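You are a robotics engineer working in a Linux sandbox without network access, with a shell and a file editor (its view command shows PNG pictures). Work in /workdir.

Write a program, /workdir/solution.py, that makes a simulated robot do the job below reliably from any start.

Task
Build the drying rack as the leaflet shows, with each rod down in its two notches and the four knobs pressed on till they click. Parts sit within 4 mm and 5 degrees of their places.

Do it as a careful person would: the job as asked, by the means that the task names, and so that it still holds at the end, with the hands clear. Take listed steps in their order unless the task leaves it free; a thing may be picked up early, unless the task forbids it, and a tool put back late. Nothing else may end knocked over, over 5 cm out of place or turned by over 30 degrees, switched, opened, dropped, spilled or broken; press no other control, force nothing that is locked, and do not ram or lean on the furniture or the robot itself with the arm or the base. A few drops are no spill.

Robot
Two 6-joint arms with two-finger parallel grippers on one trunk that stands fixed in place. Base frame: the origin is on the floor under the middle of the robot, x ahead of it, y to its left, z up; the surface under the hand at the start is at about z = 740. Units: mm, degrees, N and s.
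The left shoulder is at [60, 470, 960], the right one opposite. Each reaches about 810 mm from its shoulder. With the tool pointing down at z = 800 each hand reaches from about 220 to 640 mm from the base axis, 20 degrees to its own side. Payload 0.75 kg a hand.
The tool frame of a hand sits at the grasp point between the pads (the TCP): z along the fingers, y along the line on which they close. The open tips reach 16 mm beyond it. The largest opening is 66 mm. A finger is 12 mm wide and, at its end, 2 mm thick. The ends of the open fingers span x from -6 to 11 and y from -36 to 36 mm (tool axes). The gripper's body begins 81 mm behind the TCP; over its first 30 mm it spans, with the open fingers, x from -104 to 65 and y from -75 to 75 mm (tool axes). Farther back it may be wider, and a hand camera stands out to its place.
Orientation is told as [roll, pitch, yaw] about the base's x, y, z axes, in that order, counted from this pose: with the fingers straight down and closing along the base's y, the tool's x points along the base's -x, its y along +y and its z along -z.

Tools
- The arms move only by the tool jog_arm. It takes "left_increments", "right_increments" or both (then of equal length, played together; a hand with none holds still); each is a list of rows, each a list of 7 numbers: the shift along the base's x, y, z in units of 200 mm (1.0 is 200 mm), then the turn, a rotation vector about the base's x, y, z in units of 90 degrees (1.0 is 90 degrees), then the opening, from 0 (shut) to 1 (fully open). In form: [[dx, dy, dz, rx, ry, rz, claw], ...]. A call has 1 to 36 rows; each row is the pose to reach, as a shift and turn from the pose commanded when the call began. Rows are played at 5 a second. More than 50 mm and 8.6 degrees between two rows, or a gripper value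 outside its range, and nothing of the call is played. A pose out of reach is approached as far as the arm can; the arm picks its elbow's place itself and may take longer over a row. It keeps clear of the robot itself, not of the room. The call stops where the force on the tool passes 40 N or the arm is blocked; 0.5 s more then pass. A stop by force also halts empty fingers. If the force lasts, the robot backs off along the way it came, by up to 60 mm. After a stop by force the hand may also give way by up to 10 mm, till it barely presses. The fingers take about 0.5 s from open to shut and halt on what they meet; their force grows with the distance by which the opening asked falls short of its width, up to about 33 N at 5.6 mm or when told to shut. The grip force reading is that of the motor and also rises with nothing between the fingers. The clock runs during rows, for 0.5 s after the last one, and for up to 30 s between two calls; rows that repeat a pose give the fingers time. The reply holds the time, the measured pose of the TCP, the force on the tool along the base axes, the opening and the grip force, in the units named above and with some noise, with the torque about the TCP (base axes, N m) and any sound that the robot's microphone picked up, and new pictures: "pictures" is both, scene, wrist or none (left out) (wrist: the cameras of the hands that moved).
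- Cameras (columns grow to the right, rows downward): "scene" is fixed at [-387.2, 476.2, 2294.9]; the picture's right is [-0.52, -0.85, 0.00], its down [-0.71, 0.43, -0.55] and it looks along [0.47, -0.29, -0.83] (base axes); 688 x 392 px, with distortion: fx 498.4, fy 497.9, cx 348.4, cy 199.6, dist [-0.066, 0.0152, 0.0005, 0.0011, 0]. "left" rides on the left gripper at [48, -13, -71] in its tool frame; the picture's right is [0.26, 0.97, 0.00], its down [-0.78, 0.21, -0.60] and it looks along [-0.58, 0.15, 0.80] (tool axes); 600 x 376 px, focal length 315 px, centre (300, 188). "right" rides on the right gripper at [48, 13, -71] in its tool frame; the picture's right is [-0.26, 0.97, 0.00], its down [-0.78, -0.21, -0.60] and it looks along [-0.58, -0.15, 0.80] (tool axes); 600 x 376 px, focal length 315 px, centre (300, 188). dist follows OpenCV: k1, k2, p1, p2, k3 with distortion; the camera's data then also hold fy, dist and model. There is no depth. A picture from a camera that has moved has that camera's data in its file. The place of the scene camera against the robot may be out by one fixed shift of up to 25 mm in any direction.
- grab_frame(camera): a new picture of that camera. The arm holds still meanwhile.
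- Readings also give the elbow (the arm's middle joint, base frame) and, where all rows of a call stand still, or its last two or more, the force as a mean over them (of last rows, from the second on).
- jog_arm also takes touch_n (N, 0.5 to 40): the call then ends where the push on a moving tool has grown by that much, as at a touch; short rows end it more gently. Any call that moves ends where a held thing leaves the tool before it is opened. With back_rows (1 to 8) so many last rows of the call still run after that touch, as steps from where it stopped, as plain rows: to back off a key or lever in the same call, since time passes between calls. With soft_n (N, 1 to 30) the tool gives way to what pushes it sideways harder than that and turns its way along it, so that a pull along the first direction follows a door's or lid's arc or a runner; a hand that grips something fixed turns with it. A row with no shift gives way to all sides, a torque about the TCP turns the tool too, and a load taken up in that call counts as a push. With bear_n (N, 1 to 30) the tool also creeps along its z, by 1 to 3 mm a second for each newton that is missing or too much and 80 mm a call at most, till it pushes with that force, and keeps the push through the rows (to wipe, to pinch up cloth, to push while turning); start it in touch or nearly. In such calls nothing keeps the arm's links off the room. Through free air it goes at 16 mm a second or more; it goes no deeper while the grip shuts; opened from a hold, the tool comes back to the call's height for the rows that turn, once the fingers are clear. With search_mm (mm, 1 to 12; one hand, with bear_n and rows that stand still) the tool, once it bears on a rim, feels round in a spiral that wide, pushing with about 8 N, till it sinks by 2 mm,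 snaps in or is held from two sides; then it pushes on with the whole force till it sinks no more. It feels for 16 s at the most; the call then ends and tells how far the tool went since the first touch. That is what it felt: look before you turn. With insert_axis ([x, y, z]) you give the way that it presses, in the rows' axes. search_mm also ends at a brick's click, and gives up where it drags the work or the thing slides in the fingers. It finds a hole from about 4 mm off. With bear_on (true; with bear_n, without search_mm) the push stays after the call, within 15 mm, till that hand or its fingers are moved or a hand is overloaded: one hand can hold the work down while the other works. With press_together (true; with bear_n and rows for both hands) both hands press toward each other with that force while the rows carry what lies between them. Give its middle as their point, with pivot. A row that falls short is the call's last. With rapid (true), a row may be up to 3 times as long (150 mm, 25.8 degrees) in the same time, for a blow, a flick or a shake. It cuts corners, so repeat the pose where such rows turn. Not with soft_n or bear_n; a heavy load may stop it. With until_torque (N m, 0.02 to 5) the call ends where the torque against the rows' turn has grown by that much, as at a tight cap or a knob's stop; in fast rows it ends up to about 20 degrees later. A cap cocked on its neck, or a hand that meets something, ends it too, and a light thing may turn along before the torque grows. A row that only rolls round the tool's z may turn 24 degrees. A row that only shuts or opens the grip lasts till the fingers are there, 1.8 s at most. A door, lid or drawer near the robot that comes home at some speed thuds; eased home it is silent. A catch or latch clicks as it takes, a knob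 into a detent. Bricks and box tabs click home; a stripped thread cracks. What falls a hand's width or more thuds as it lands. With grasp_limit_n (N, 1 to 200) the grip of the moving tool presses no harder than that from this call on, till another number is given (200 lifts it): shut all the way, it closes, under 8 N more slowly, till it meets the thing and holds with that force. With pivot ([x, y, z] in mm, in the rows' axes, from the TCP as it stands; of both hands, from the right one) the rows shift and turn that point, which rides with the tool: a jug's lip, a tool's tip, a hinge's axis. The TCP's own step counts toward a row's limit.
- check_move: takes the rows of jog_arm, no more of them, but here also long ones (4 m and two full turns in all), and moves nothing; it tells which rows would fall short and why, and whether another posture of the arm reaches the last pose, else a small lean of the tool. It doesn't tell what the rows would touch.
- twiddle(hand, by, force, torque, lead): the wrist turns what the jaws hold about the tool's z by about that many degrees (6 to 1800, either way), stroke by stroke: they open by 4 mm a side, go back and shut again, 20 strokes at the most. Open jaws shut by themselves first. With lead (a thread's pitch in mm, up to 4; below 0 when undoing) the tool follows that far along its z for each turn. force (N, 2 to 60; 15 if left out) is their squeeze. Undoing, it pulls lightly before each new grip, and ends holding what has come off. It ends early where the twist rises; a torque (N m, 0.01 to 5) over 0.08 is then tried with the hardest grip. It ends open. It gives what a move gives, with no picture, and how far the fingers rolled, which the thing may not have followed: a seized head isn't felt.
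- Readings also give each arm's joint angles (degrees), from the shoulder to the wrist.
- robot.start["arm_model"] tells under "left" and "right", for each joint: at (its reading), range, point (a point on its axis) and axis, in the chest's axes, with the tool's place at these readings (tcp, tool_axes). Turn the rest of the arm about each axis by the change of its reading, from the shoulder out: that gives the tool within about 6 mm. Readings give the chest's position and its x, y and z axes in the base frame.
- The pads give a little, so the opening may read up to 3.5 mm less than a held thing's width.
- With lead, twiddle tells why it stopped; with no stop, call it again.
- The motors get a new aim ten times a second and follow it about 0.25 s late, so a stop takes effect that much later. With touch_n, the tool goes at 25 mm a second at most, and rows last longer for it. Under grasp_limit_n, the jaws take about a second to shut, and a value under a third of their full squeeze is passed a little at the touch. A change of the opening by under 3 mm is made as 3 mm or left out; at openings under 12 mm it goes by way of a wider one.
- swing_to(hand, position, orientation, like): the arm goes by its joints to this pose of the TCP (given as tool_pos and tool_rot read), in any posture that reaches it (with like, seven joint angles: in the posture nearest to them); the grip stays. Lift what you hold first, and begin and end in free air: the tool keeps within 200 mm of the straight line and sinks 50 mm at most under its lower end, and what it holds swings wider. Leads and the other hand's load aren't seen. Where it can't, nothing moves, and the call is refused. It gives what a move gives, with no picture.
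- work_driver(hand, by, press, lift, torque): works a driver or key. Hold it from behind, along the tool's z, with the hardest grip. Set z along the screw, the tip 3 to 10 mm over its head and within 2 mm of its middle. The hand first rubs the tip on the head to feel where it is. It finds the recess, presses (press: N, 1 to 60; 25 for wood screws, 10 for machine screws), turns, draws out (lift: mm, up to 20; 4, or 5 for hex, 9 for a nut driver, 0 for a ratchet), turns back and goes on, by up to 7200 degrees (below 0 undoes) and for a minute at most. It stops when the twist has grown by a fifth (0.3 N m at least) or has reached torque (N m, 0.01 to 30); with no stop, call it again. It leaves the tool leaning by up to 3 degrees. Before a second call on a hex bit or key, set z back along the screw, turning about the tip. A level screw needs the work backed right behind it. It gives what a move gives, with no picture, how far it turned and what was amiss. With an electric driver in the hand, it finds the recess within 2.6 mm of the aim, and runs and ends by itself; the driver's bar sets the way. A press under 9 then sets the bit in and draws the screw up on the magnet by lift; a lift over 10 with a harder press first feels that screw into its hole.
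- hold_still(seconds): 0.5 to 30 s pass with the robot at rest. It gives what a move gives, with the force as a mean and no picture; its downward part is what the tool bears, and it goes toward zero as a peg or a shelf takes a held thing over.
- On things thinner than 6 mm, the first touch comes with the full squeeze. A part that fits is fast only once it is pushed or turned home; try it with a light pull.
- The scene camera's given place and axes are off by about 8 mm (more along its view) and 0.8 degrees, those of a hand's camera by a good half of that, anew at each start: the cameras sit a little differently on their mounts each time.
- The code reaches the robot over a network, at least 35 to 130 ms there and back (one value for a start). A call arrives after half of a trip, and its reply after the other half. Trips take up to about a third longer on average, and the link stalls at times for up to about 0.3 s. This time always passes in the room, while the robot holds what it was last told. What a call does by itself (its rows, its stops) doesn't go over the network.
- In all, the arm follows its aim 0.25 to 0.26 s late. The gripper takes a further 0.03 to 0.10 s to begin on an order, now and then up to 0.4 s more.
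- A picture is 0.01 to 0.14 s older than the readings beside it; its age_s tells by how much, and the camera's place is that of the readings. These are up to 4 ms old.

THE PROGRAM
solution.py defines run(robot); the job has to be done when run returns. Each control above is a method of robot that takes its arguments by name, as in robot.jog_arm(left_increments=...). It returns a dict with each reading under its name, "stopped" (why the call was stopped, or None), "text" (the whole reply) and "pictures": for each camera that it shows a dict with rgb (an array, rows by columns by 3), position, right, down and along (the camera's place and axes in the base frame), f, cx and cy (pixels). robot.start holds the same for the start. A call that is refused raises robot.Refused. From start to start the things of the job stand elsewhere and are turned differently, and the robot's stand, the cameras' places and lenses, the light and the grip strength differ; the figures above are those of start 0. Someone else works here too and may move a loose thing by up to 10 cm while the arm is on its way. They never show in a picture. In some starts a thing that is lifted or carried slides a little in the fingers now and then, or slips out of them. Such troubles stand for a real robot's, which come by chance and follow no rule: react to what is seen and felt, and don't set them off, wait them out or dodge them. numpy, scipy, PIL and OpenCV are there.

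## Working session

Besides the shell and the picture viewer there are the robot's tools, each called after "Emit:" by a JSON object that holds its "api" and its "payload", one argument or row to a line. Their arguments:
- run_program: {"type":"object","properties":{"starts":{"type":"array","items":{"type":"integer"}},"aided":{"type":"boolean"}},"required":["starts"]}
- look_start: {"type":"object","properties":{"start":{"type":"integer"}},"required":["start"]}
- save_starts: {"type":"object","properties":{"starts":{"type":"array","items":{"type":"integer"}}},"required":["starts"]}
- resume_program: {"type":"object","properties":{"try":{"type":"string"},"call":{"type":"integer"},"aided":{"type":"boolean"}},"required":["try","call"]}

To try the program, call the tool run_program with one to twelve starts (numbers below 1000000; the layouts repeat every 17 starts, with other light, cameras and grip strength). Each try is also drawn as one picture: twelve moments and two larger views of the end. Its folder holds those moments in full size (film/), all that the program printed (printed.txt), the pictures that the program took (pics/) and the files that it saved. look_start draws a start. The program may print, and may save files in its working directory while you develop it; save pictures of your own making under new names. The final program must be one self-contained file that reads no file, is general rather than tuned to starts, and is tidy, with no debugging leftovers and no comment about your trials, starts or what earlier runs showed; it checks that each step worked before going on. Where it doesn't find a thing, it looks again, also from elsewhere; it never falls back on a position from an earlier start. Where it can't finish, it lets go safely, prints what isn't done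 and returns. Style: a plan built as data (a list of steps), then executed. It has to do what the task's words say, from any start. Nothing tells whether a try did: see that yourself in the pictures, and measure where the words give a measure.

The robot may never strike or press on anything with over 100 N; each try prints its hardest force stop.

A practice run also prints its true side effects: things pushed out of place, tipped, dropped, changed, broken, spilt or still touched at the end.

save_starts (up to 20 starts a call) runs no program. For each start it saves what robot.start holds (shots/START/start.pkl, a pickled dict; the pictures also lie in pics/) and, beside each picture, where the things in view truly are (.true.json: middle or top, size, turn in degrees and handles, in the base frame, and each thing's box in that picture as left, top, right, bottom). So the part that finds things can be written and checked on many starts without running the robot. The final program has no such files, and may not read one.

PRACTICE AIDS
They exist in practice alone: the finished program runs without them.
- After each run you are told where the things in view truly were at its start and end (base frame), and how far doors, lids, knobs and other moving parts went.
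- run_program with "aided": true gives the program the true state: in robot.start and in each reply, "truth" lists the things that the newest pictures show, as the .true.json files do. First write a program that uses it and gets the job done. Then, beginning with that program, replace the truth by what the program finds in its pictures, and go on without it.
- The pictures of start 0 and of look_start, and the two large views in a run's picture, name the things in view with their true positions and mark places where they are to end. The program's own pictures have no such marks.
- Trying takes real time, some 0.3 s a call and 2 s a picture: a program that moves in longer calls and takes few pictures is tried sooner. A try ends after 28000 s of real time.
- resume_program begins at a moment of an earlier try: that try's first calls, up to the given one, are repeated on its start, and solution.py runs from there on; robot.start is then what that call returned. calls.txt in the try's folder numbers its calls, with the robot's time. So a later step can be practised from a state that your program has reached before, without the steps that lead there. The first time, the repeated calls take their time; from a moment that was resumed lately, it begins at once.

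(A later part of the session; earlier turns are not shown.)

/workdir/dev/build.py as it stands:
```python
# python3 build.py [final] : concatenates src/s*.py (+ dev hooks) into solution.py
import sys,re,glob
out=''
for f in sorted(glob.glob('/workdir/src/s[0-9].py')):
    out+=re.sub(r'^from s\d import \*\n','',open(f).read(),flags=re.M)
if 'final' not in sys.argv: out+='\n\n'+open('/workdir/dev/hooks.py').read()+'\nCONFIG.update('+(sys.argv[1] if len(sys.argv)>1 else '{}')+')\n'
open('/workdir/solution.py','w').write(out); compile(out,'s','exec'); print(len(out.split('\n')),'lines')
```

```bash
cd /workdir; nproc; free -g | head -2; python3 dev/build.py "{'last':3,'limit':900}"; cat dev/ring.py dev/ov.py | head -50
```

```text
2
               total        used        free      shared  buff/cache   available
Mem:               3           0           3           0           0           3
2216 lines
import sys,pickle,types,io; sys.path.insert(0,'/workdir/src'); sys.path.insert(0,'/workdir/dev')
import importlib,glob
S=importlib.import_module(sorted(glob.glob('/workdir/src/s[0-9].py'))[-1][-5:-3]); sys.modules['sol']=S
import dbg,numpy as np,cv2
SH={s.name:s for s in (S.BASE,S.LEAFLET,S.POST,S.RAIL,S.KNOB,S.ROD)}
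class U(pickle.Unpickler):
    def persistent_load(s,p): return None if p=='robot' else SH[p]
def ring(run,n): return {k:(name,w,shot) for k,name,w,shot in pickle.load(open(f'/workdir/runs/{run}/ring{n}.pkl','rb'))}
def world(b): return U(io.BytesIO(b)).load()
def state(run,n): return U(open(f'/workdir/runs/{run}/state{n}.pkl','rb')).load()
# ov.py run n1 n2 ... [cols=3] : montage of overlays
import sys,cv2; sys.path.insert(0,'/workdir/dev'); import dbg
run=sys.argv[1]; a=sys.argv[2:]; kw=dict(x.split('=') for x in a if '=' in x)
ims=[]
for n in a:
    if '=' in n: continue
    r=run
    if ':' in n: r,n=n.split(':')
    im=cv2.imread(f'/workdir/runs/{r}/ov/{int(n):04d}.jpg')
    if 'crop' in kw: x0,y0,x1,y1=map(int,kw['crop'].split(',')); im=im[y0:y1,x0:x1]
    ims.append(im)
dbg.mont(ims,int(kw.get('cols',2)),'/workdir/pics/ov.png',float(kw.get('sc',1)))
```

Emit:
{"api": "run_program", "payload": {
  "starts": [0,7,3]
}}

```text
start 0: the program ran to its end; ended at 411 s after 199 calls; force stops 0; side effects: none; picture: runs/015_start0/film.png
truly, at the start (base frame, mm): rack base middle [397.0, -33.0, 760.0], turned -90.0 degrees; rack post middle [355.0, 349.0, 756.0], turned -90.0 degrees; rack post middle [355.0, 299.0, 756.0], turned -90.0 degrees; rack post middle [355.0, 249.0, 756.0], turned -90.0 degrees; rack post middle [355.0, 199.0, 756.0], turned -90.0 degrees; notched rail middle [485.0, 275.0, 758.0], turned 0.0 degrees; notched rail middle [533.0, 275.0, 758.0], turned 0.0 degrees; drying rod middle [425.0, -238.0, 754.0], turned -90.0 degrees; drying rod middle [425.0, -282.0, 754.0], turned -90.0 degrees; drying rod middle [425.0, -326.0, 754.0], turned -90.0 degrees; drying rod middle [425.0, -370.0, 754.0], turned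 -90.0 degrees; drying rod middle [425.0, -414.0, 754.0], turned -90.0 degrees; post knob middle [627.0, 367.0, 750.0], turned -128.0 degrees; post knob middle [613.0, 278.0, 751.0], turned -77.0 degrees; post knob middle [744.0, 233.0, 750.0], turned -59.0 degrees; post knob middle [641.0, 217.0, 750.0], turned 175.0 degrees
truly, at the end (base frame, mm): rack base middle [397.0, -33.0, 760.0], turned -90.0 degrees; rack post middle [488.0, -163.0, 853.0], turned -171.0 degrees; rack post middle [308.0, -163.0, 853.0], turned -154.0 degrees; rack post middle [355.0, 249.0, 756.0], turned -90.0 degrees; rack post middle [355.0, 199.0, 756.0], turned -90.0 degrees; notched rail middle [485.0, 275.0, 758.0], turned 0.0 degrees; notched rail middle [533.0, 275.0, 758.0], turned 0.0 degrees; drying rod middle [425.0, -238.0, 754.0], turned -90.0 degrees; drying rod middle [425.0, -282.0, 754.0], turned -90.0 degrees; drying rod middle [425.0, -326.0, 754.0], turned -90.0 degrees; drying rod middle [425.0, -370.0, 754.0], turned -90.0 degrees; drying rod middle [425.0, -414.0, 754.0], turned -90.0 degrees; post knob middle [627.0, 367.0, 750.0], turned -128.0 degrees; post knob middle [613.0, 278.0, 751.0], turned -77.0 degrees; post knob middle [744.0, 233.0, 750.0], turned -59.0 degrees; post knob middle [641.0, 217.0, 750.0], turned 175.0 degrees
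151 Trying again to fit the post at (-1, -1): the post has shifted in the fingers
f(s,*a,**k)
      ~~~~~~^^^^^^^^^^
  File "solution.py", line 2200, in _step
    if CONFIG['last'] is not None and PLAN.index(st)>CONFIG['last']: raise SystemError('last step')
                                                                     ^^^^^^^^^^^^^^^^^^^^^^^^^^^^^^
SystemError: last step

calls 199 real 401 robot 338 sim 411.3

start 7: the program ran to its end; ended at 370 s after 202 calls; force stops 0; side effects: none; picture: runs/015_start7/film.png
truly, at the start (base frame, mm): rack base middle [370.0, -90.0, 760.0], turned -89.0 degrees; rack post middle [305.0, 299.0, 756.0], turned -90.0 degrees; rack post middle [305.0, 249.0, 756.0], turned -90.0 degrees; rack post middle [305.0, 199.0, 756.0], turned -90.0 degrees; rack post middle [305.0, 149.0, 756.0], turned -90.0 degrees; notched rail middle [435.0, 225.0, 758.0], turned 0.0 degrees; notched rail middle [483.0, 225.0, 758.0], turned 0.0 degrees; drying rod middle [375.0, -288.0, 754.0], turned -90.0 degrees; drying rod middle [375.0, -332.0, 754.0], turned -90.0 degrees; drying rod middle [375.0, -376.0, 754.0], turned -90.0 degrees; drying rod middle [375.0, -420.0, 754.0], turned -90.0 degrees; drying rod middle [375.0, -464.0, 754.0], turned -90.0 degrees; post knob middle [619.0, 327.0, 750.0], turned 65.0 degrees; post knob middle [608.0, 242.0, 750.0], turned 109.0 degrees; post knob middle [566.0, 248.0, 750.0], turned 6.0 degrees; post knob middle [535.0, 315.0, 758.0], turned -154.0 degrees
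truly, at the end (base frame, mm): rack base middle [370.0, -90.0, 760.0], turned -89.0 degrees; rack post middle [463.0, -217.0, 853.0], turned -172.0 degrees; rack post middle [283.0, -221.0, 853.0], turned 161.0 degrees; rack post middle [307.0, 198.0, 756.0], turned -90.0 degrees; rack post middle [307.0, 147.0, 756.0], turned -90.0 degrees; notched rail middle [438.0, 223.0, 758.0], turned 0.0 degrees; notched rail middle [486.0, 222.0, 758.0], turned 0.0 degrees; drying rod middle [375.0, -288.0, 754.0], turned -90.0 degrees; drying rod middle [375.0, -332.0, 754.0], turned -90.0 degrees; drying rod middle [375.0, -376.0, 754.0], turned -90.0 degrees; drying rod middle [375.0, -420.0, 754.0], turned -90.0 degrees; drying rod middle [375.0, -464.0, 754.0], turned -90.0 degrees; post knob middle [619.0, 327.0, 750.0], turned 65.0 degrees; post knob middle [608.0, 242.0, 750.0], turned 109.0 degrees; post knob middle [566.0, 248.0, 750.0], turned 6.0 degrees; post knob middle [538.0, 312.0, 758.0], turned -154.0 degrees
f(s,*a,**k)
      ~~~~~~^^^^^^^^^^
  File "solution.py", line 2200, in _step
    if CONFIG['last'] is not None and PLAN.index(st)>CONFIG['last']: raise SystemError('last step')
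                                                                     ^^^^^^^^^^^^^^^^^^^^^^^^^^^^^^
SystemError: last step

calls 202 real 384 robot 328 sim 369.9

start 3: the program ran to its end; ended at 351 s after 183 calls; force stops 0; side effects: none; picture: runs/015_start3/film.png
truly, at the start (base frame, mm): rack base middle [390.0, 12.0, 760.0], turned -88.0 degrees; rack post middle [305.0, 399.0, 756.0], turned -90.0 degrees; rack post middle [305.0, 349.0, 756.0], turned -90.0 degrees; rack post middle [305.0, 299.0, 756.0], turned -90.0 degrees; rack post middle [305.0, 249.0, 756.0], turned -90.0 degrees; notched rail middle [435.0, 325.0, 758.0], turned 0.0 degrees; notched rail middle [483.0, 325.0, 758.0], turned 0.0 degrees; drying rod middle [375.0, -188.0, 754.0], turned -90.0 degrees; drying rod middle [375.0, -232.0, 754.0], turned -90.0 degrees; drying rod middle [375.0, -276.0, 754.0], turned -90.0 degrees; drying rod middle [375.0, -320.0, 754.0], turned -90.0 degrees; drying rod middle [375.0, -364.0, 754.0], turned -90.0 degrees; post knob middle [543.0, 402.0, 758.0], turned -16.0 degrees; post knob middle [590.0, 298.0, 750.0], turned -117.0 degrees; post knob middle [566.0, 354.0, 750.0], turned 152.0 degrees; post knob middle [682.0, 318.0, 750.0], turned 39.0 degrees
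truly, at the end (base frame, mm): rack base middle [390.0, 12.0, 760.0], turned -88.0 degrees; rack post middle [485.0, -114.0, 853.0], turned -158.0 degrees; rack post middle [305.0, 349.0, 756.0], turned -90.0 degrees; rack post middle [305.0, -121.0, 853.0], turned -159.0 degrees; rack post middle [305.0, 249.0, 756.0], turned -90.0 degrees; notched rail middle [435.0, 325.0, 758.0], turned 0.0 degrees; notched rail middle [483.0, 325.0, 758.0], turned 0.0 degrees; drying rod middle [375.0, -188.0, 754.0], turned -90.0 degrees; drying rod middle [375.0, -232.0, 754.0], turned -90.0 degrees; drying rod middle [375.0, -276.0, 754.0], turned -90.0 degrees; drying rod middle [375.0, -320.0, 754.0], turned -90.0 degrees; drying rod middle [375.0, -364.0, 754.0], turned -90.0 degrees; post knob middle [543.0, 402.0, 758.0], turned -15.0 degrees; post knob middle [590.0, 298.0, 750.0], turned -117.0 degrees; post knob middle [566.0, 354.0, 750.0], turned 152.0 degrees; post knob middle [682.0, 318.0, 750.0], turned 39.0 degrees
f(s,*a,**k)
      ~~~~~~^^^^^^^^^^
  File "solution.py", line 2200, in _step
    if CONFIG['last'] is not None and PLAN.index(st)>CONFIG['last']: raise SystemError('last step')
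                                                                     ^^^^^^^^^^^^^^^^^^^^^^^^^^^^^^
SystemError: last step

calls 183 real 352 robot 296 sim 350.7
```

```bash
cd /workdir; awk '/STEP 2/,/STEP 3/' runs/015_start7/dev.txt | cut -c1-190
```

```text
[80 168s] STEP 2 fit the post at (1, -1) base [369.8 -91.1 740. ] sim 177 robot 121s
[81 169s]   look scene bas-2:1.00 lea-1:0.60 pos0:1.00 rai4:0.98 rai5:0.99 kno6:0.97 kno7:0.97 kno8:0.93 kno9:1.00 rod10:0.98 rod11:1.00 rod12:0.98 rod13:0.99 rod14:1.00
[81 173s]  meeting 0.2s 10.2 [-59.7  20.4 128.1  12.8 -57.3  -6.3] [ 63.4  20.2 127.5  -2.  -44.2   2.1] [285.9  -8.3 920.8]
[81 173s] TAKE left post2 cost 9.9 q [-32.3  21.9 126.2   0.1  31.8 -31.9] part [307.3 296.3 752.2] [10.  -0.1  0. ]
[82 175s]   jog l 3r [ 328.6  469.7 1092.4] F [ 1.8 -0.3 -0.7] gap 30.0  left joints allow a turn about the tool's z of: [170.0, -170.0]
[83 177s]   jog l 12r [336.7 294.3 805.3] F [1.7 0.2 1.1] gap 30.0  left joints allow a turn about the tool's z of: [210.0, -140.0]
[83 177s]  travel left True [-32.3  14.3 125.5   0.1  40.1 -31.9] err [-0.2  0.6 -0.5  0.1  0.  -0.2] 1.6s
[84 177s]   look left pos1:1.00 pos2:1.00 pos3:0.96 rai4:0.97 rai5:0.85 kno7:0.97
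[85 178s]   jog l 5r [337.3 297.2 775.4] F [0.5 0.9 1.6] gap 30.0  left joints allow a turn about the tool's z of: [210.0, -140.0]
[85 178s]  settle left miss [ 0.2 -0.2  1.1] [ 0.2 -0.  -0. ]
[86 179s]   look left pos1:1.00 pos2:1.00 rai4:1.00
[87 181s]   jog l 6r [338.6 296.3 766.1] F [-3.8  3.2 13.7] gap 30.4  left joints allow a turn about the tool's z of: [210.0, -140.0]
[88 183s]   jog l 3r [338.7 296.3 766. ] F [-5.5  5.  16.8] gap 30.4  left joints allow a turn about the tool's z of: [210.0, -140.0]
[89 185s]   jog l 3r [338.8 296.3 766. ] F [-5.3  3.8 16.6] gap 30.4  left joints allow a turn about the tool's z of: [210.0, -140.0]
[90 187s]   jog l 3r [338.8 296.2 766. ] F [-5.1  3.8 16.4] gap 30.4  left joints allow a turn about the tool's z of: [210.0, -140.0]
[91 189s]   jog l 3r [338.9 296.2 766. ] F [-6.7  3.  17.3] gap 30.4  left joints allow a turn about the tool's z of: [210.0, -140.0]
[92 190s]   jog l 3r [338.9 296.2 766. ] F [-5.3  3.5 16.4] gap 30.4  left joints allow a turn about the tool's z of: [210.0, -140.0]
[93 192s]   jog l 3r [339.  296.1 766. ] F [-4.7  3.2 16.4] gap 30.4  left joints allow a turn about the tool's z of: [210.0, -140.0]
[93 192s]  settle left miss [-1.6  0.9 -3.3] [ 0.3  0.4 -0.2]
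[94 194s]   jog l 3r [339.8 296.2 766.3] F [-4.6  4.3 14. ] gap 14.7  left joints allow a turn about the tool's z of: [210.0, -140.0]
[95 197s]   jog l 7r [339.2 297.3 805.8] F [ 0.2 -0.6 -2.7] gap 14.7  left joints allow a turn about the tool's z of: [210.0, -140.0]
[96 198s]   look left pos1:0.96 pos2:1.00 pos3:0.66 rai4:1.00 rai5:0.98
[96 198s]     held [30.  -1.3 14.2] [-57.3   0.5   1.7] sd vs base [1.4 0.5 1.2 0.9 1.4 0.4]
[96 198s]  meeting 0.1s 10.2 [-63.7  15.6 128.   -1.7 -44.8  -8.2] [ 65.4  18.  126.6   4.7 -37.1  11.8] [283.   -7.4 921.8]
[97 202s]   jog l 17r [290.1  11.  959.8] F [ 1.3 -1.3  1.6] gap 14.7  left joints allow a turn about the tool's z of: [180.0, -160.0]
[97 202s]  travel left True [-63.7  15.6 128.   -1.7 -44.8  -8.2] err [-0.2  0.1  0.  -0.2  0.  -0.1] 4.2s
[98 203s]   look left lea-1:0.05 pos2:0.83
[98 203s]     held [28.5 -1.2 14.4] [-57.3   0.2  -0.2] sd vs base [1.  1.1 1.  0.4 0.3 0.9]
[99 207s]   jog r 14r [ 261.6  -80.9 1022.2] F [-1.9 -3.2 -0.6] gap 65.9  right joints allow a turn about the tool's z of: [160.0, -190.0]
[99 207s]  travel right True [ 51.2  -2.9 110.6  37.9  45.1  13. ] err [ 0.  -0.1 -0.  -0.3  0.3  0.2] 3.5s
[100 207s]   look right bas-2:0.91 lea-1:1.00 pos0:0.89 pos2:0.96 pos3:0.71 rai4:0.98 rai5:0.84 kno6:1.00 kno8:1.00 kno9:1.00
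[100 207s]     held [35.3 -1.4  9.7] [-57.3   0.2   0.2] sd vs base [0.4 0.7 0.6 0.5 0.2 1.7]
[100 207s]  meeting 0.1s 10.1 [-64.   15.8 128.   -1.9 -44.8  -8.3] [ 66.5  19.1 126.2   6.7 -37.2   9.5] [278.   -3.7 915.2]
[100 207s] TAKE right post2 cost 10.1 q [ 66.5  19.1 126.2   6.7 -37.2   9.5] part [284.9   3.8 923.3] [ 2.2 -0.6  9.7]
[101 209s]   jog r 3r [ 262.2  -78.8 1023.6] F [-0.5 -0.9 -1.2] gap 30.0  right joints allow a turn about the tool's z of: [160.0, -190.0]
[102 212s]   jog r 12r [257.8 -40.4 929.8] F [0.4 0.2 1.2] gap 30.0  right joints allow a turn about the tool's z of: [160.0, -180.0]
[102 212s]  travel right True [ 67.1  11.4 135.2   7.4 -38.6   9.2] err [-0.  -0.  -0.2 -0.3  0.3  0.3] 2.9s
[103 212s]   look right bas-2:1.00 pos2:0.91 kno6:1.00 kno8:1.00 kno9:0.79
[103 212s]     held [34.6 -1.7 10.5] [-57.3  -0.3   0.3] sd vs base [0.5 0.5 0.5 0.5 0.2 1.8]
[104 214s]   jog r 5r [272.2 -16.6 917.9] F [-0.4 -1.6  0.1] gap 30.0  right joints allow a turn about the tool's z of: [160.0, -180.0]
[104 214s]  settle right miss [-0.8  0.5  1.2] [0.2 0.1 0. ]
[105 214s]   look right bas-2:1.00 pos2:0.94 rai5:1.00 kno6:1.00 kno8:1.00 kno9:0.79
[105 214s]     held [34.6 -1.6 10.2] [-57.3  -0.5   0.3] sd vs base [0.5 0.5 0.5 0.4 0.2 1.8]
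[106 216s]   jog r 6r [277.7  -5.7 914.4] F [-1.1 -1.9  0.6] gap 30.0  right joints allow a turn about the tool's z of: [160.0, -180.0]
[107 217s]   jog r 3r [276.2  -5.  910.9] F [-0.2 -3.   1. ] gap 30.0  right joints allow a turn about the tool's z of: [160.0, -180.0]
[108 218s]   jog r 3r [277.3  -4.  914.1] F [ 0.  -1.1  0.9] gap 30.0  right joints allow a turn about the tool's z of: [160.0, -180.0]
[108 218s]  settle right miss [0.3 0.1 0.5] [ 0.   0.  -0.5]
[109 220s]   jog r 3r [277.6  -3.9 914.2] F [-0.3 -2.9  0.6] gap 14.7  right joints allow a turn about the tool's z of: [160.0, -180.0]
[110 221s]   jog l 3r [287.2  10.4 957.9] F [-0.5 -0.7  0.4] gap 29.6  left joints allow a turn about the tool's z of: [180.0, -160.0]
[111 223s]   jog l 7r [267.8  50.  964.9] F [ 2.  -3.8 -1.6] gap 29.6  left joints allow a turn about the tool's z of: [180.0, -160.0]
[112 224s]   look right bas-2:1.00 pos2:1.00 rai5:1.00 kno6:1.00 kno8:1.00 kno9:0.79
[112 224s]     held [-12.7   0.2   5.7] [-55.8  -0.9 -13.1] sd vs base [0.8 0.7 1.  0.5 0.4 0.9]
[113 228s]   jog l 17r [ 331.7  469.  1094.9] F [ 0.5  0.7 -2.2] gap 29.6  left joints allow a turn about the tool's z of: [170.0, -170.0]
[113 228s]  travel left True [  0. -28. 112.   0.  78.   0.] err [-0.4  0.1 -0.2  0.2  0.3 -0.2] 4.2s
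[114 229s]   look scene bas-2:0.98 lea-1:0.60 pos0:0.76 pos2:0.78 rai4:0.92 rai5:0.70 kno6:1.00 kno7:0.73 kno8:1.00 kno9:1.00 rod10:0.99 rod11:1.00 rod12:1.00 rod13:1.00 rod14:0.99
[114 229s]     held [-12.1   0.2   6. ] [-55.6  -0.7 -13.9] sd vs base [0.4 0.6 0.7 0.3 0.2 0.9]
[115 232s]   jog r 11r [ 455.3 -224.6  884.5] F [0.9 0.3 1.1] gap 14.7  right joints allow a turn about the tool's z of: [170.0, -170.0]
[115 232s]  travel right True [ 33.   22.2 137.6   3.2 -55.8  -2. ] err [-0.1  0.2  0.1 -0.2 -0.5  0. ] 3.2s
[116 233s]   look right pos2:0.96
[116 233s]     held [-12.2   0.3   6.5] [-55.4  -0.4 -14.6] sd vs base [0.9 0.7 1.2 0.3 0.4 1. ]
[117 234s]   jog l 3r [ 331.9  469.6 1096.2] F [ 0.8  0.4 -1. ] gap 65.7  left joints allow a turn about the tool's z of: [170.0, -170.0]
[118 240s]   jog l 22r [ 426.5 -120.2  862.2] F [-3.1  3.8  0.9] gap 65.7  left joints allow a turn about the tool's z of: [170.0, -170.0]
[118 240s]  travel left True [-49.8  53.7  59.7 -65.7  32.9   0.6] err [-0.2 -0.2  0.6 -0.7 -0.2  1. ] 5.6s
[119 240s]   look left bas-2:0.99 lea-1:0.83 pos2:1.00 rod10:0.84 rod11:0.65 rod12:0.60 rod13:0.78 rod14:0.76
[119 240s]     held [-13.    0.2   6.6] [-55.5  -0.5 -14.3] sd vs base [0.5 0.7 0.5 0.2 0.2 1. ]
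[120 244s]   jog l 11r [ 365.2 -165.6  854.1] F [-0.3 -1.1  1.6] gap 65.7  left joints allow a turn about the tool's z of: [220.0, -130.0]
[120 244s]  travel left True [-71.7  55.3  65.3 -79.7 -27.9 -42.4] err [-0.2 -0.   0.1  0.4 -0.2 -0.6] 3.1s
[121 244s]   look left bas-2:0.97 lea-1:0.95 pos2:0.95 rod11:0.96
[121 244s]     held [-12.3   0.2   6.5] [-55.5  -0.4 -14.3] sd vs base [0.4 0.4 0.3 0.1 0.2 1. ]
[122 246s]   jog r 5r [ 454.9 -226.2  872. ] F [-2.2 -1.   1.8] gap 14.7  right joints allow a turn about the tool's z of: [170.0, -170.0]
[123 248s]   jog r 4r [ 455.2 -225.8  867.3] F [-2.4 -0.5  2.5] gap 14.7  right joints allow a turn about the tool's z of: [170.0, -170.0]
[124 248s]   look left bas-2:0.98 lea-1:1.00 pos2:0.95 rod11:0.93
[124 248s]     held [-12.1   0.1   6.4] [-55.5  -0.4 -14.3] sd vs base [0.5 0.3 0.4 0.1 0.2 1. ]
[125 250s]   jog r 3r [ 455.7 -225.6  868.8] F [-1.  -0.4  1.3] gap 14.7  right joints allow a turn about the tool's z of: [170.0, -170.0]
[125 250s]  settle right miss [ 0.5  0.3 -0.7] [ 0.1  0.2 -0. ]
[126 250s]   look left bas-2:0.97 lea-1:0.89 pos2:0.95 rod11:0.94
[126 250s]     held [-12.1   0.1   6.4] [-55.5  -0.4 -14.3] sd vs base [0.5 0.3 0.4 0.1 0.2 1. ]
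[126 250s] LOWER [-0.9 -0.3 25.6 -0.1 -0.2  0. ] seat [ 464.4 -220.5  853.2]
[127 252s]   jog r 5r [ 455.1 -225.5  863.3] F [-0.7  0.4  1.7] gap 14.7  right joints allow a turn about the tool's z of: [170.0, -170.0]
[128 254s]   jog r 5r [ 455.2 -225.2  857.4] F [-1.3 -1.6  2. ] gap 14.7  right joints allow a turn about the tool's z of: [170.0, -170.0]
[129 256s]   jog r 6r [ 454.5 -225.3  848. ] F [-1.9 -0.8  1.7] gap 14.7  right joints allow a turn about the tool's z of: [170.0, -170.0]
[130 258s]   jog r 5r [ 454.9 -225.2  844. ] F [-2.2 -2.5  4.5] gap 14.7  right joints allow a turn about the tool's z of: [170.0, -170.0]
[131 259s]   jog r 3r [ 455.2 -225.   844. ] F [-1.8 -1.1  4.9] gap 14.7  right joints allow a turn about the tool's z of: [170.0, -170.0]
[132 261s]   jog r 5r [ 455.9 -224.4  844.6] F [-0.9 -0.2  7.6] gap 14.7 push 6 right joints allow a turn about the tool's z of: [170.0, -170.0]
[133 263s]   jog r 5r [ 455.7 -224.3  844.3] F [-1.2  0.  -1.9] gap 14.7  right joints allow a turn about the tool's z of: [170.0, -170.0]
[133 263s] LOWERED left 1.2 [-0.9  1.1  1.2  0.1 -0.1  0. ]
[134 265s]   jog r 3r [ 456.3 -225.3  844.8] F [ 0.4 -0.1 -3. ] gap 29.6  right joints allow a turn about the tool's z of: [170.0, -170.0]
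[135 267s]   jog r 8r [ 419.  -247.1  856.7] F [ 1.5  1.3 -3.7] gap 29.6  right joints allow a turn about the tool's z of: [170.0, -170.0]
[136 267s]   look left bas-2:0.99 lea-1:0.95 pos2:0.98 rod11:0.95
[137 268s]   look right pos2:0.98
[137 268s] MISFIT post 2.3
[138 271s]   jog l 26r [ 332.   468.4 1093.5] F [ 1.4 -0.1  1.9] gap 65.7  left joints allow a turn about the tool's z of: [170.0, -170.0]
[138 271s]  travel left True [  0. -28. 112.   0.  78.   0.] err [-0.5  0.2 -0.1  0.2  0.1 -0.3] 3.6s
[139 274s]   jog r 21r [ 330.9 -470.8 1093.4] F [-0.5 -0.6 -1.8] gap 29.6  right joints allow a turn about the tool's z of: [170.0, -170.0]
[139 274s]  travel right True [  0. -28. 112.   0.  78.   0.] err [-0.4 -0.2  0.3  0.3 -0.2 -0.3] 2.9s
[139 274s]    fitted post (1, -1) [  88.8 -129.   113.3] [-0.4  0.2 57.3]
[139 274s] STEP 3 fit the post at (-1, -1) base [372.6 -91.8 739.9] sim 270 robot 221s
```

```bash
cd /workdir; sed -i 's/if not l.startswith((.left_.,.right_.,/if "joints allow" not in l and not l.startswith(("left_","right_",/' dev/hooks.py; grep -n "joints allow" dev/hooks.py | cut -c1-80; for s in 0 7 3; do grep -A12 " found" runs/015_start$s/dev.txt | grep -E "found|post|rail|knob|rod" | grep -v look | cut -c1-100; grep -E "TAKE|MISHAP|LOWER|MISFIT|fitted|held .*sd" runs/015_start$s/dev.txt | cut -c1-150 | grep -v held; done; python3 dev/ov.py 015_start7 84 86 96 100 cols=2
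```

```text
38:    extra=[l for l in r['text'].split('\n') if "joints allow" not in l and no
[61 135s]  found 37.3s 
     post0 [356.6 301.2 757.7] [10.  0.  0.] 
     post1 [356.3 351.1 757.8] [10.  0.  0.] 
     post2 [356.9 201.3 758.3] [10.   0.1  0. ] 
     rail4 [486.2 278.2 758.4] [ 0.4  0.1 10. ] 
     post3 [356.6 251.3 758.2] [10.  0. -0.] 
     knob6 [627.9 370.  749.9] [-0.2 -0.4 10. ] 
     rail5 [534.7 279.  757.1] [-0.  0. 10.] 
     knob7 [643.  219.7 750.4] [ 0.6 -0.3 10. ] 
     knob8 [614.  280.9 751.3] [9.9 1.4 0.8] 
     knob9 [745.4 236.7 750.3] [ 0.3  0.  10. ]
[80 176s]  found 6.8s 
     rod10 [ 430.  -410.2  756.5] [10.  0. -0.] 
     rod11 [ 428.2 -234.4  755.2] [10.   0.1  0.1] 
     rod12 [ 428.8 -278.4  755.8] [10.   0.1  0. ] 
     rod13 [ 429.1 -322.3  756.3] [10.  0. -0.] 
     rod14 [ 430.1 -366.4  756.3] [10.  0.  0.]
[81 183s] STEP 2 fit the post at (1, -1) base [400.1 -30.2 740. ] sim 196 robot 130s
[82 187s] TAKE left post1 cost 9.8 q [-19.9  23.5 121.5  -0.1  35.3 -20.3] part [356.7 351.9 756.7] 
[82 187s] TAKE left post1 cost 9.8 q [-19.9  23.5 121.5  -0.1  35.3 -20.3] part [356.7 351.9 756.7] [10.   0.1 -0. ]
[96 211s] TAKE right post1 cost 10.1 q [ 68.   27.2 127.8  10.5 -62.2   9.5] part [289.8   1.7 927.7] [ 2.3 -0.8  9.7]
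[118 248s] LOWER [ 0.2  0.7 25.5 -0.   0.2 -0. ] seat [ 491.1 -159.5  853.1]
[124 259s] LOWERED left -0.2 [ 0.7  0.1 -0.2  0.1 -0.1  0. ]
[128 264s] MISFIT post 0.8
[130 271s]    fitted post (1, -1) [  90.4 -129.6  112.9] [-0.1 -0.  57.3]
[131 272s] TAKE left post0 cost 10.0 q [-27.3  25.8 116.8  -0.2  37.6 -27.5] part [356.5 302.  756.7] [10.   0.1 -0. ]
[146 298s] TAKE right post0 cost 10.3 q [ 54.9  31.8 124.6 -24.2 -71.2 -25.4] part [286.6   1.7 927.8] [-6.  -1.7  7.8]
[151 309s] MISHAP the post has shifted in the fingers
[162 336s] TAKE right post0 cost 10.3 q [ 49.2  40.6 112.2 -16.2 -74.1 -22.1] part [387.1   0.8 928.9] [-6.  -1.7  7.8]
[187 381s] LOWER [-0.5  0.2 24.8 -0.1  0.1 -0. ] seat [ 311.2 -160.9  853.1]
[193 391s] LOWERED left 0.8 [ 0.1 -1.   0.8  0.2 -0.1  0. ]
[197 395s] MISFIT post 1.4
[199 401s]    fitted post (-1, -1) [ -90.6 -130.4  112.5] [-0.3 -0.3 57.3]
[60 124s]  found 33.2s 
     rail4 [437.1 221.6 754. ] [ 0.   0.1 10. ] 
     post0 [305.9 146.1 754.3] [10.  -0.1 -0. ] 
     post1 [307.  246.1 751.7] [10.  -0.1  0. ] 
     post2 [307.3 296.3 752.2] [10.  -0.1  0. ] 
     rail5 [485.9 222.  750.3] [-0.  -0.1 10. ] 
     knob6 [612.  240.1 744. ] [ 0.6 -0.  10. ] 
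     knob7 [538.1 310.4 754. ] [0.9 0.8 9.9] 
     knob8 [625.3 323.9 739. ] [ 0.3  0.4 10. ] 
     knob9 [570.4 246.7 745.2] [ 0.8 -1.1  9.9] 
     post3 [306.3 195.9 751.9] [10.  -0.1  0. ]
[79 163s]  found 5.3s 
     rod10 [ 373.6 -464.6  755.1] [10.  -0.1  0. ] 
     rod11 [ 374.3 -288.8  753.9] [10.  -0.1 -0. ] 
     rod12 [ 374.  -332.8  753.6] [10.  -0.1 -0.1] 
     rod13 [ 373.5 -377.3  758.5] [10.  -0.1  0. ] 
     rod14 [ 373.  -420.8  755.3] [10.  -0.1  0. ]
[80 168s] STEP 2 fit the post at (1, -1) base [369.8 -91.1 740. ] sim 177 robot 121s
[81 173s] TAKE left post2 cost 9.9 q [-32.3  21.9 126.2   0.1  31.8 -31.9] part [307.3 296.3 752.2] 
[81 173s] TAKE left post2 cost 9.9 q [-32.3  21.9 126.2   0.1  31.8 -31.9] part [307.3 296.3 752.2] [10.  -0.1  0. ]
[100 207s] TAKE right post2 cost 10.1 q [ 66.5  19.1 126.2   6.7 -37.2   9.5] part [284.9   3.8 923.3] [ 2.2 -0.6  9.7]
[126 250s] LOWER [-0.9 -0.3 25.6 -0.1 -0.2  0. ] seat [ 464.4 -220.5  853.2]
[133 263s] LOWERED left 1.2 [-0.9  1.1  1.2  0.1 -0.1  0. ]
[137 268s] MISFIT post 2.3
[139 274s]    fitted post (1, -1) [  88.8 -129.   113.3] [-0.4  0.2 57.3]
[140 276s] TAKE left post1 cost 10.2 q [-43.5  21.7 125.8   0.2  32.3 -43.5] part [309.4 244.5 754.2] [10. -0.  0.]
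[160 314s] TAKE right post1 cost 10.9 q [ 61.3  13.3 125.4  -8.9 -33.   28.7] part [287.4   3.7 928.8] [ 3.4 -1.5  9.3]
[189 363s] LOWER [ 0.2 -0.2 25.  -0.  -0.1  0. ] seat [ 283.  -223.   853.2]
[196 374s] LOWERED left 2.4 [-0.2  0.8  2.4 -0.1 -0.5  0. ]
[200 378s] MISFIT post 0.9
[202 384s]    fitted post (-1, -1) [ -89.5 -129.5  113. ] [ 0.1  0.1 57.3]
[60 124s]  found 31.8s 
     rail4 [433.2 328.8 757.8] [ 0.2 -0.  10. ] 
     rail5 [481.6 329.5 758.9] [ 0. -0. 10.] 
     post0 [303.5 301.3 756.2] [10.   0.1  0. ] 
     post1 [302.6 401.2 756.6] [10.   0.1 -0. ] 
     post2 [303.1 351.2 755.7] [10.   0.1  0. ] 
     post3 [304.3 251.3 756.1] [10.   0.1  0. ] 
     knob6 [588.6 303.  750.2] [-0.1  0.1 10. ] 
     knob7 [564.1 359.1 750.6] [ 0.2  0.2 10. ] 
     knob8 [540.4 406.4 758.8] [ 0.6 -0.7 10. ] 
     knob9 [678.7 326.2 758.3] [ 0.1  0.4 10. ]
[79 167s]  found 5.9s 
     rod10 [ 378.4 -228.3  754.8] [10.   0.1  0. ] 
     rod11 [ 378.7 -272.7  755.8] [10.   0.1  0.1] 
     rod12 [ 378.4 -316.6  755.2] [10.   0.1  0.2] 
     rod13 [ 378.8 -360.5  757.3] [10.   0.1  0. ] 
     rod14 [ 377.9 -184.   754.7] [10.   0.1  0. ]
[80 172s] STEP 2 fit the post at (1, -1) base [390.6  16.2 740. ] sim 181 robot 126s
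[81 177s] TAKE left post1 cost 9.8 q [-13.4  17.1 134.7  -1.   30.2 -13.7] part [303.  402.7 756.4] 
[81 177s] TAKE left post1 cost 9.8 q [-13.4  17.1 134.7  -1.   30.2 -13.7] part [303.  402.7 756.4] [10.   0.2 -0.4]
[95 199s] TAKE right post1 cost 10.1 q [ 68.2  27.  128.2  10.9 -62.6   8.9] part [288.7   0.3 928.5] [ 2.2 -0.8  9.7]
[120 239s] LOWER [-0.6 -0.7 26.4  0.5 -0.1 -0. ] seat [ 487.3 -109.3  853.1]
[126 251s] LOWERED left 0.5 [-1.  -0.5  0.5  0.2 -0.1  0. ]
[130 255s] MISFIT post 1.9
[132 263s]    fitted post (1, -1) [  89.4 -131.   112.1] [-0.1 -0.2 57.3]
[133 264s] TAKE left post0 cost 9.9 q [-31.5  20.6 127.3  -0.3  32.4 -31.8] part [304.  301.9 756.5] [10.   0.1 -0.1]
[147 287s] TAKE right post0 cost 10.3 q [ 56.1  20.8 126.4 -28.9 -46.5  30.6] part [289.3  -3.  929.3] [ 2.4 -0.9  9.7]
[171 330s] LOWER [-0.8 -0.4 25.8  0.4 -0.2  0. ] seat [ 307.6 -118.5  853.1]
[177 341s] LOWERED left 0.5 [-0.4 -0.5  0.5  0.1  0.2 -0. ]
[181 345s] MISFIT post 0.7
[183 352s]    fitted post (-1, -1) [ -90.1 -129.8  112.6] [ 0.2  0.2 57.3]
```

View /workdir/pics/ov.png

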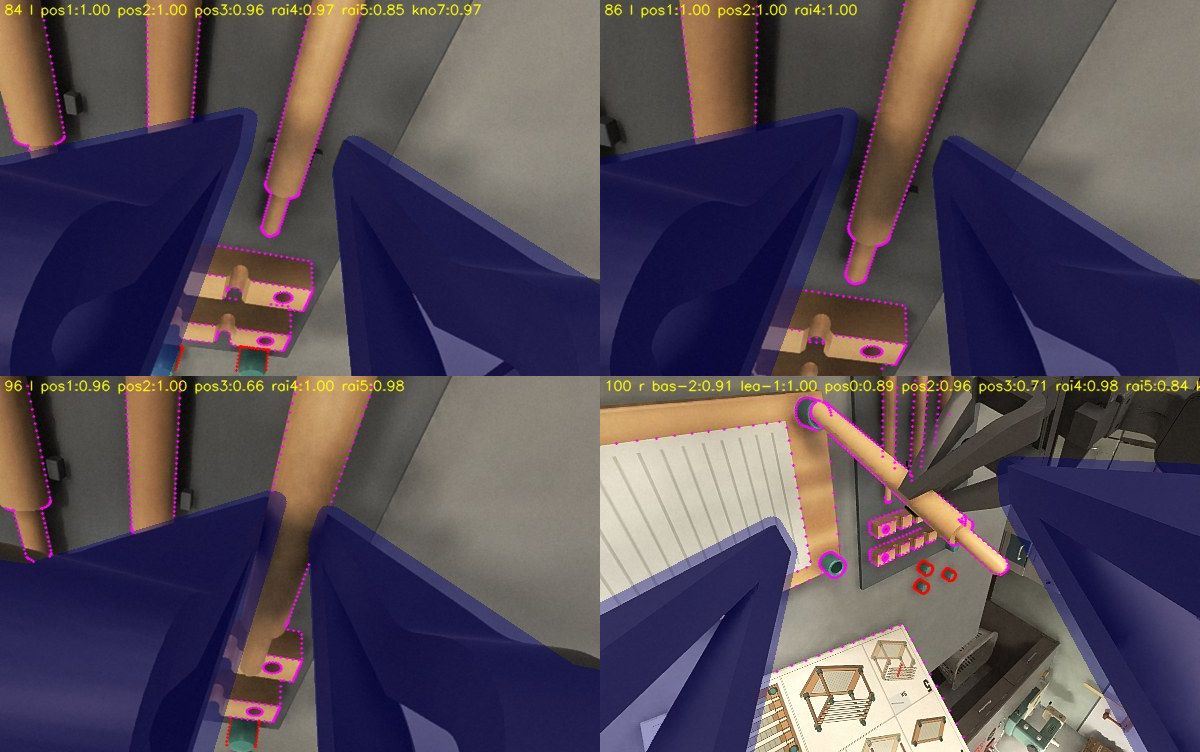

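```bash
cd /workdir; for s in 0 7 3; do echo == $s; grep -A16 "TAKE left.*\] \[" runs/015_start$s/dev.txt | sed 's/ *[a-z]* joints allow.*//' | grep -E "TAKE|jog|settle" | cut -c1-130 ; done
```

```text
== 0
[82 187s] TAKE left post1 cost 9.8 q [-19.9  23.5 121.5  -0.1  35.3 -20.3] part [356.7 351.9 756.7] [10.   0.1 -0. ]
[83 190s]   jog l 3r [ 329.7  472.6 1094.4] F [ 0.1 -0.4  0.3] gap 29.9
[84 192s]   jog l 12r [386.7 350.6 812.8] F [1.2 0.9 1.8] gap 29.9
[86 193s]   jog l 6r [386.2 350.1 780.7] F [ 0.5 -0.8  1.6] gap 29.9
[86 193s]  settle left miss [-0.9  1.5 -0.7] [0.1 0.3 0.2]
[88 195s]   jog l 6r [385.2 350.2 766.3] F [-0.3 -1.4  0.9] gap 29.9
[89 196s]   jog l 3r [385.2 352.1 765.1] F [-0.7 -0.4  0.9] gap 29.9
[89 196s]  settle left miss [ 0.1 -0.5  0.7] [-0.3  0.  -0.1]
[90 198s]   jog l 3r [385.3 352.8 764.8] F [0.3 0.2 2.7] gap 14.5
[91 200s]   jog l 7r [385.1 354.1 804.1] F [-0.1  1.2 -2.6] gap 14.5
[93 205s]   jog l 18r [292.9   6.6 957.6] F [-0.9 -1.1  1.6] gap 14.5
[131 272s] TAKE left post0 cost 10.0 q [-27.3  25.8 116.8  -0.2  37.6 -27.5] part [356.5 302.  756.7] [10.   0.1 -0. ]
[132 275s]   jog l 3r [ 331.1  467.6 1092.8] F [ 1.  -0.2  0. ] gap 29.7
[133 277s]   jog l 12r [384.  297.9 811.4] F [ 1.  -1.   1.3] gap 29.7
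[135 278s]   jog l 6r [385.9 300.5 780.3] F [-0.1 -1.1  1.7] gap 29.7
[135 278s]  settle left miss [-0.8  1.5 -0.2] [0.1 0.1 0.1]
[137 280s]   jog l 6r [386.7 301.4 766.3] F [ 0.8 -0.8  1.8] gap 29.7
[138 281s]   jog l 3r [385.  302.6 766. ] F [0.8 0.  0.5] gap 29.7
[138 281s]  settle left miss [ 0.1 -0.6 -0. ] [-0.  -0.3  0.3]
[139 282s]   jog l 3r [384.8 302.7 765.8] F [0.4 0.3 5.4] gap 14.5
[140 284s]   jog l 7r [385.5 302.9 805.2] F [-0.3 -0.4 -1.5] gap 14.5
[142 291s]   jog l 24r [265.3   5.3 951.6] F [ 0.9 -1.1  1.4] gap 14.5
== 7
[81 173s] TAKE left post2 cost 9.9 q [-32.3  21.9 126.2   0.1  31.8 -31.9] part [307.3 296.3 752.2] [10.  -0.1  0. ]
[82 175s]   jog l 3r [ 328.6  469.7 1092.4] F [ 1.8 -0.3 -0.7] gap 30.0
[83 177s]   jog l 12r [336.7 294.3 805.3] F [1.7 0.2 1.1] gap 30.0
[85 178s]   jog l 5r [337.3 297.2 775.4] F [0.5 0.9 1.6] gap 30.0
[85 178s]  settle left miss [ 0.2 -0.2  1.1] [ 0.2 -0.  -0. ]
[87 181s]   jog l 6r [338.6 296.3 766.1] F [-3.8  3.2 13.7] gap 30.4
[88 183s]   jog l 3r [338.7 296.3 766. ] F [-5.5  5.  16.8] gap 30.4
[89 185s]   jog l 3r [338.8 296.3 766. ] F [-5.3  3.8 16.6] gap 30.4
[90 187s]   jog l 3r [338.8 296.2 766. ] F [-5.1  3.8 16.4] gap 30.4
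[91 189s]   jog l 3r [338.9 296.2 766. ] F [-6.7  3.  17.3] gap 30.4
[92 190s]   jog l 3r [338.9 296.2 766. ] F [-5.3  3.5 16.4] gap 30.4
[93 192s]   jog l 3r [339.  296.1 766. ] F [-4.7  3.2 16.4] gap 30.4
[93 192s]  settle left miss [-1.6  0.9 -3.3] [ 0.3  0.4 -0.2]
[94 194s]   jog l 3r [339.8 296.2 766.3] F [-4.6  4.3 14. ] gap 14.7
[140 276s] TAKE left post1 cost 10.2 q [-43.5  21.7 125.8   0.2  32.3 -43.5] part [309.4 244.5 754.2] [10. -0.  0.]
[141 277s]   jog l 3r [ 331.5  468.5 1093. ] F [1.3 0.  0.3] gap 29.6
[142 278s]   jog l 13r [297.2 243.5 810.1] F [-0.5 -0.2  1.1] gap 29.6
[144 280s]   jog l 6r [297.1 245.5 778.8] F [-0.7  1.5  1.5] gap 29.6
[144 280s]  settle left miss [ 0.8 -0.7 -0.4] [-0.1 -0.2 -0.1]
[146 282s]   jog l 6r [297.4 244.9 765.7] F [-4.4  4.6 10.3] gap 29.2
[147 284s]   jog l 3r [298.7 243.8 765.6] F [-1.8  1.4  6.4] gap 29.4
[148 286s]   jog l 3r [299.2 243.2 765.6] F [-1.9  2.3  7.8] gap 29.4
[149 288s]   jog l 3r [299.1 243.5 765.7] F [-0.7  0.9  4.4] gap 29.8
[150 290s]   jog l 3r [299.1 243.4 765.7] F [-1.3  1.3  5.5] gap 29.6
[151 292s]   jog l 3r [299.1 243.4 765.7] F [-2.8  1.   5.5] gap 29.6
[152 294s]   jog l 3r [299.2 243.3 765.7] F [-2.6  0.7  8.4] gap 29.6
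[152 294s]  settle left miss [-1.   1.5 -1.5] [0.  0.2 0.1]
[153 297s]   jog l 3r [299.4 242.5 765.4] F [-2.   0.8  7.9] gap 13.7
== 3
[81 177s] TAKE left post1 cost 9.8 q [-13.4  17.1 134.7  -1.   30.2 -13.7] part [303.  402.7 756.4] [10.   0.2 -0.4]
[82 180s]   jog l 3r [ 328.2  469.7 1093.4] F [ 0.8 -0.8  0.7] gap 30.1
[83 181s]   jog l 11r [333.7 402.6 810.1] F [-1.7  0.3  0.9] gap 30.1
[85 183s]   jog l 5r [331.2 401.5 781.3] F [1.1 0.8 1.4] gap 30.1
[85 183s]  settle left miss [ 0.3  0.6 -0.8] [-0.2  0.2  0.2]
[87 184s]   jog l 6r [330.1 401.5 765.6] F [-0.1  0.1  0.7] gap 30.1
[88 185s]   jog l 3r [331.7 402.2 765. ] F [ 0.5 -0.3  1.5] gap 30.1
[88 185s]  settle left miss [-0.2 -0.2  1.1] [-0.2  0.5 -0.3]
[89 187s]   jog l 3r [331.8 402.6 764.9] F [0.2 0.6 2.5] gap 14.6
[90 189s]   jog l 7r [331.5 402.5 803.9] F [ 0.5 -0.3 -3.3] gap 14.6
[92 194s]   jog l 17r [291.7   5.7 958.8] F [ 0.3 -0.5  1.9] gap 14.6
[133 264s] TAKE left post0 cost 9.9 q [-31.5  20.6 127.3  -0.3  32.4 -31.8] part [304.  301.9 756.5] [10.   0.1 -0.1]
[134 265s]   jog l 3r [ 330.6  470.6 1092.4] F [2.  0.3 1.2] gap 29.5
[135 267s]   jog l 12r [331.3 302.3 810.8] F [ 0.1 -0.4  1. ] gap 29.5
[137 269s]   jog l 6r [332.4 302.2 779. ] F [ 0.5 -0.1  2.1] gap 29.5
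[137 269s]  settle left miss [ 0.2 -0.   0.9] [-0.  -0.  -0.4]
[139 270s]   jog l 6r [333.5 301.6 766.3] F [ 0.9  0.  -0.1] gap 29.5
[139 270s]  settle left miss [-1.1  0.5 -0.5] [-0.   0.3  0.3]
[140 272s]   jog l 3r [333.5 301.8 766.1] F [ 0.  -0.6  3.7] gap 14.6
[141 275s]   jog l 7r [333.3 301.4 805.4] F [-0.2  0.5 -2.3] gap 14.6
[143 280s]   jog l 16r [291.8   4.3 958.9] F [-0.5  1.8  0.9] gap 14.6
```

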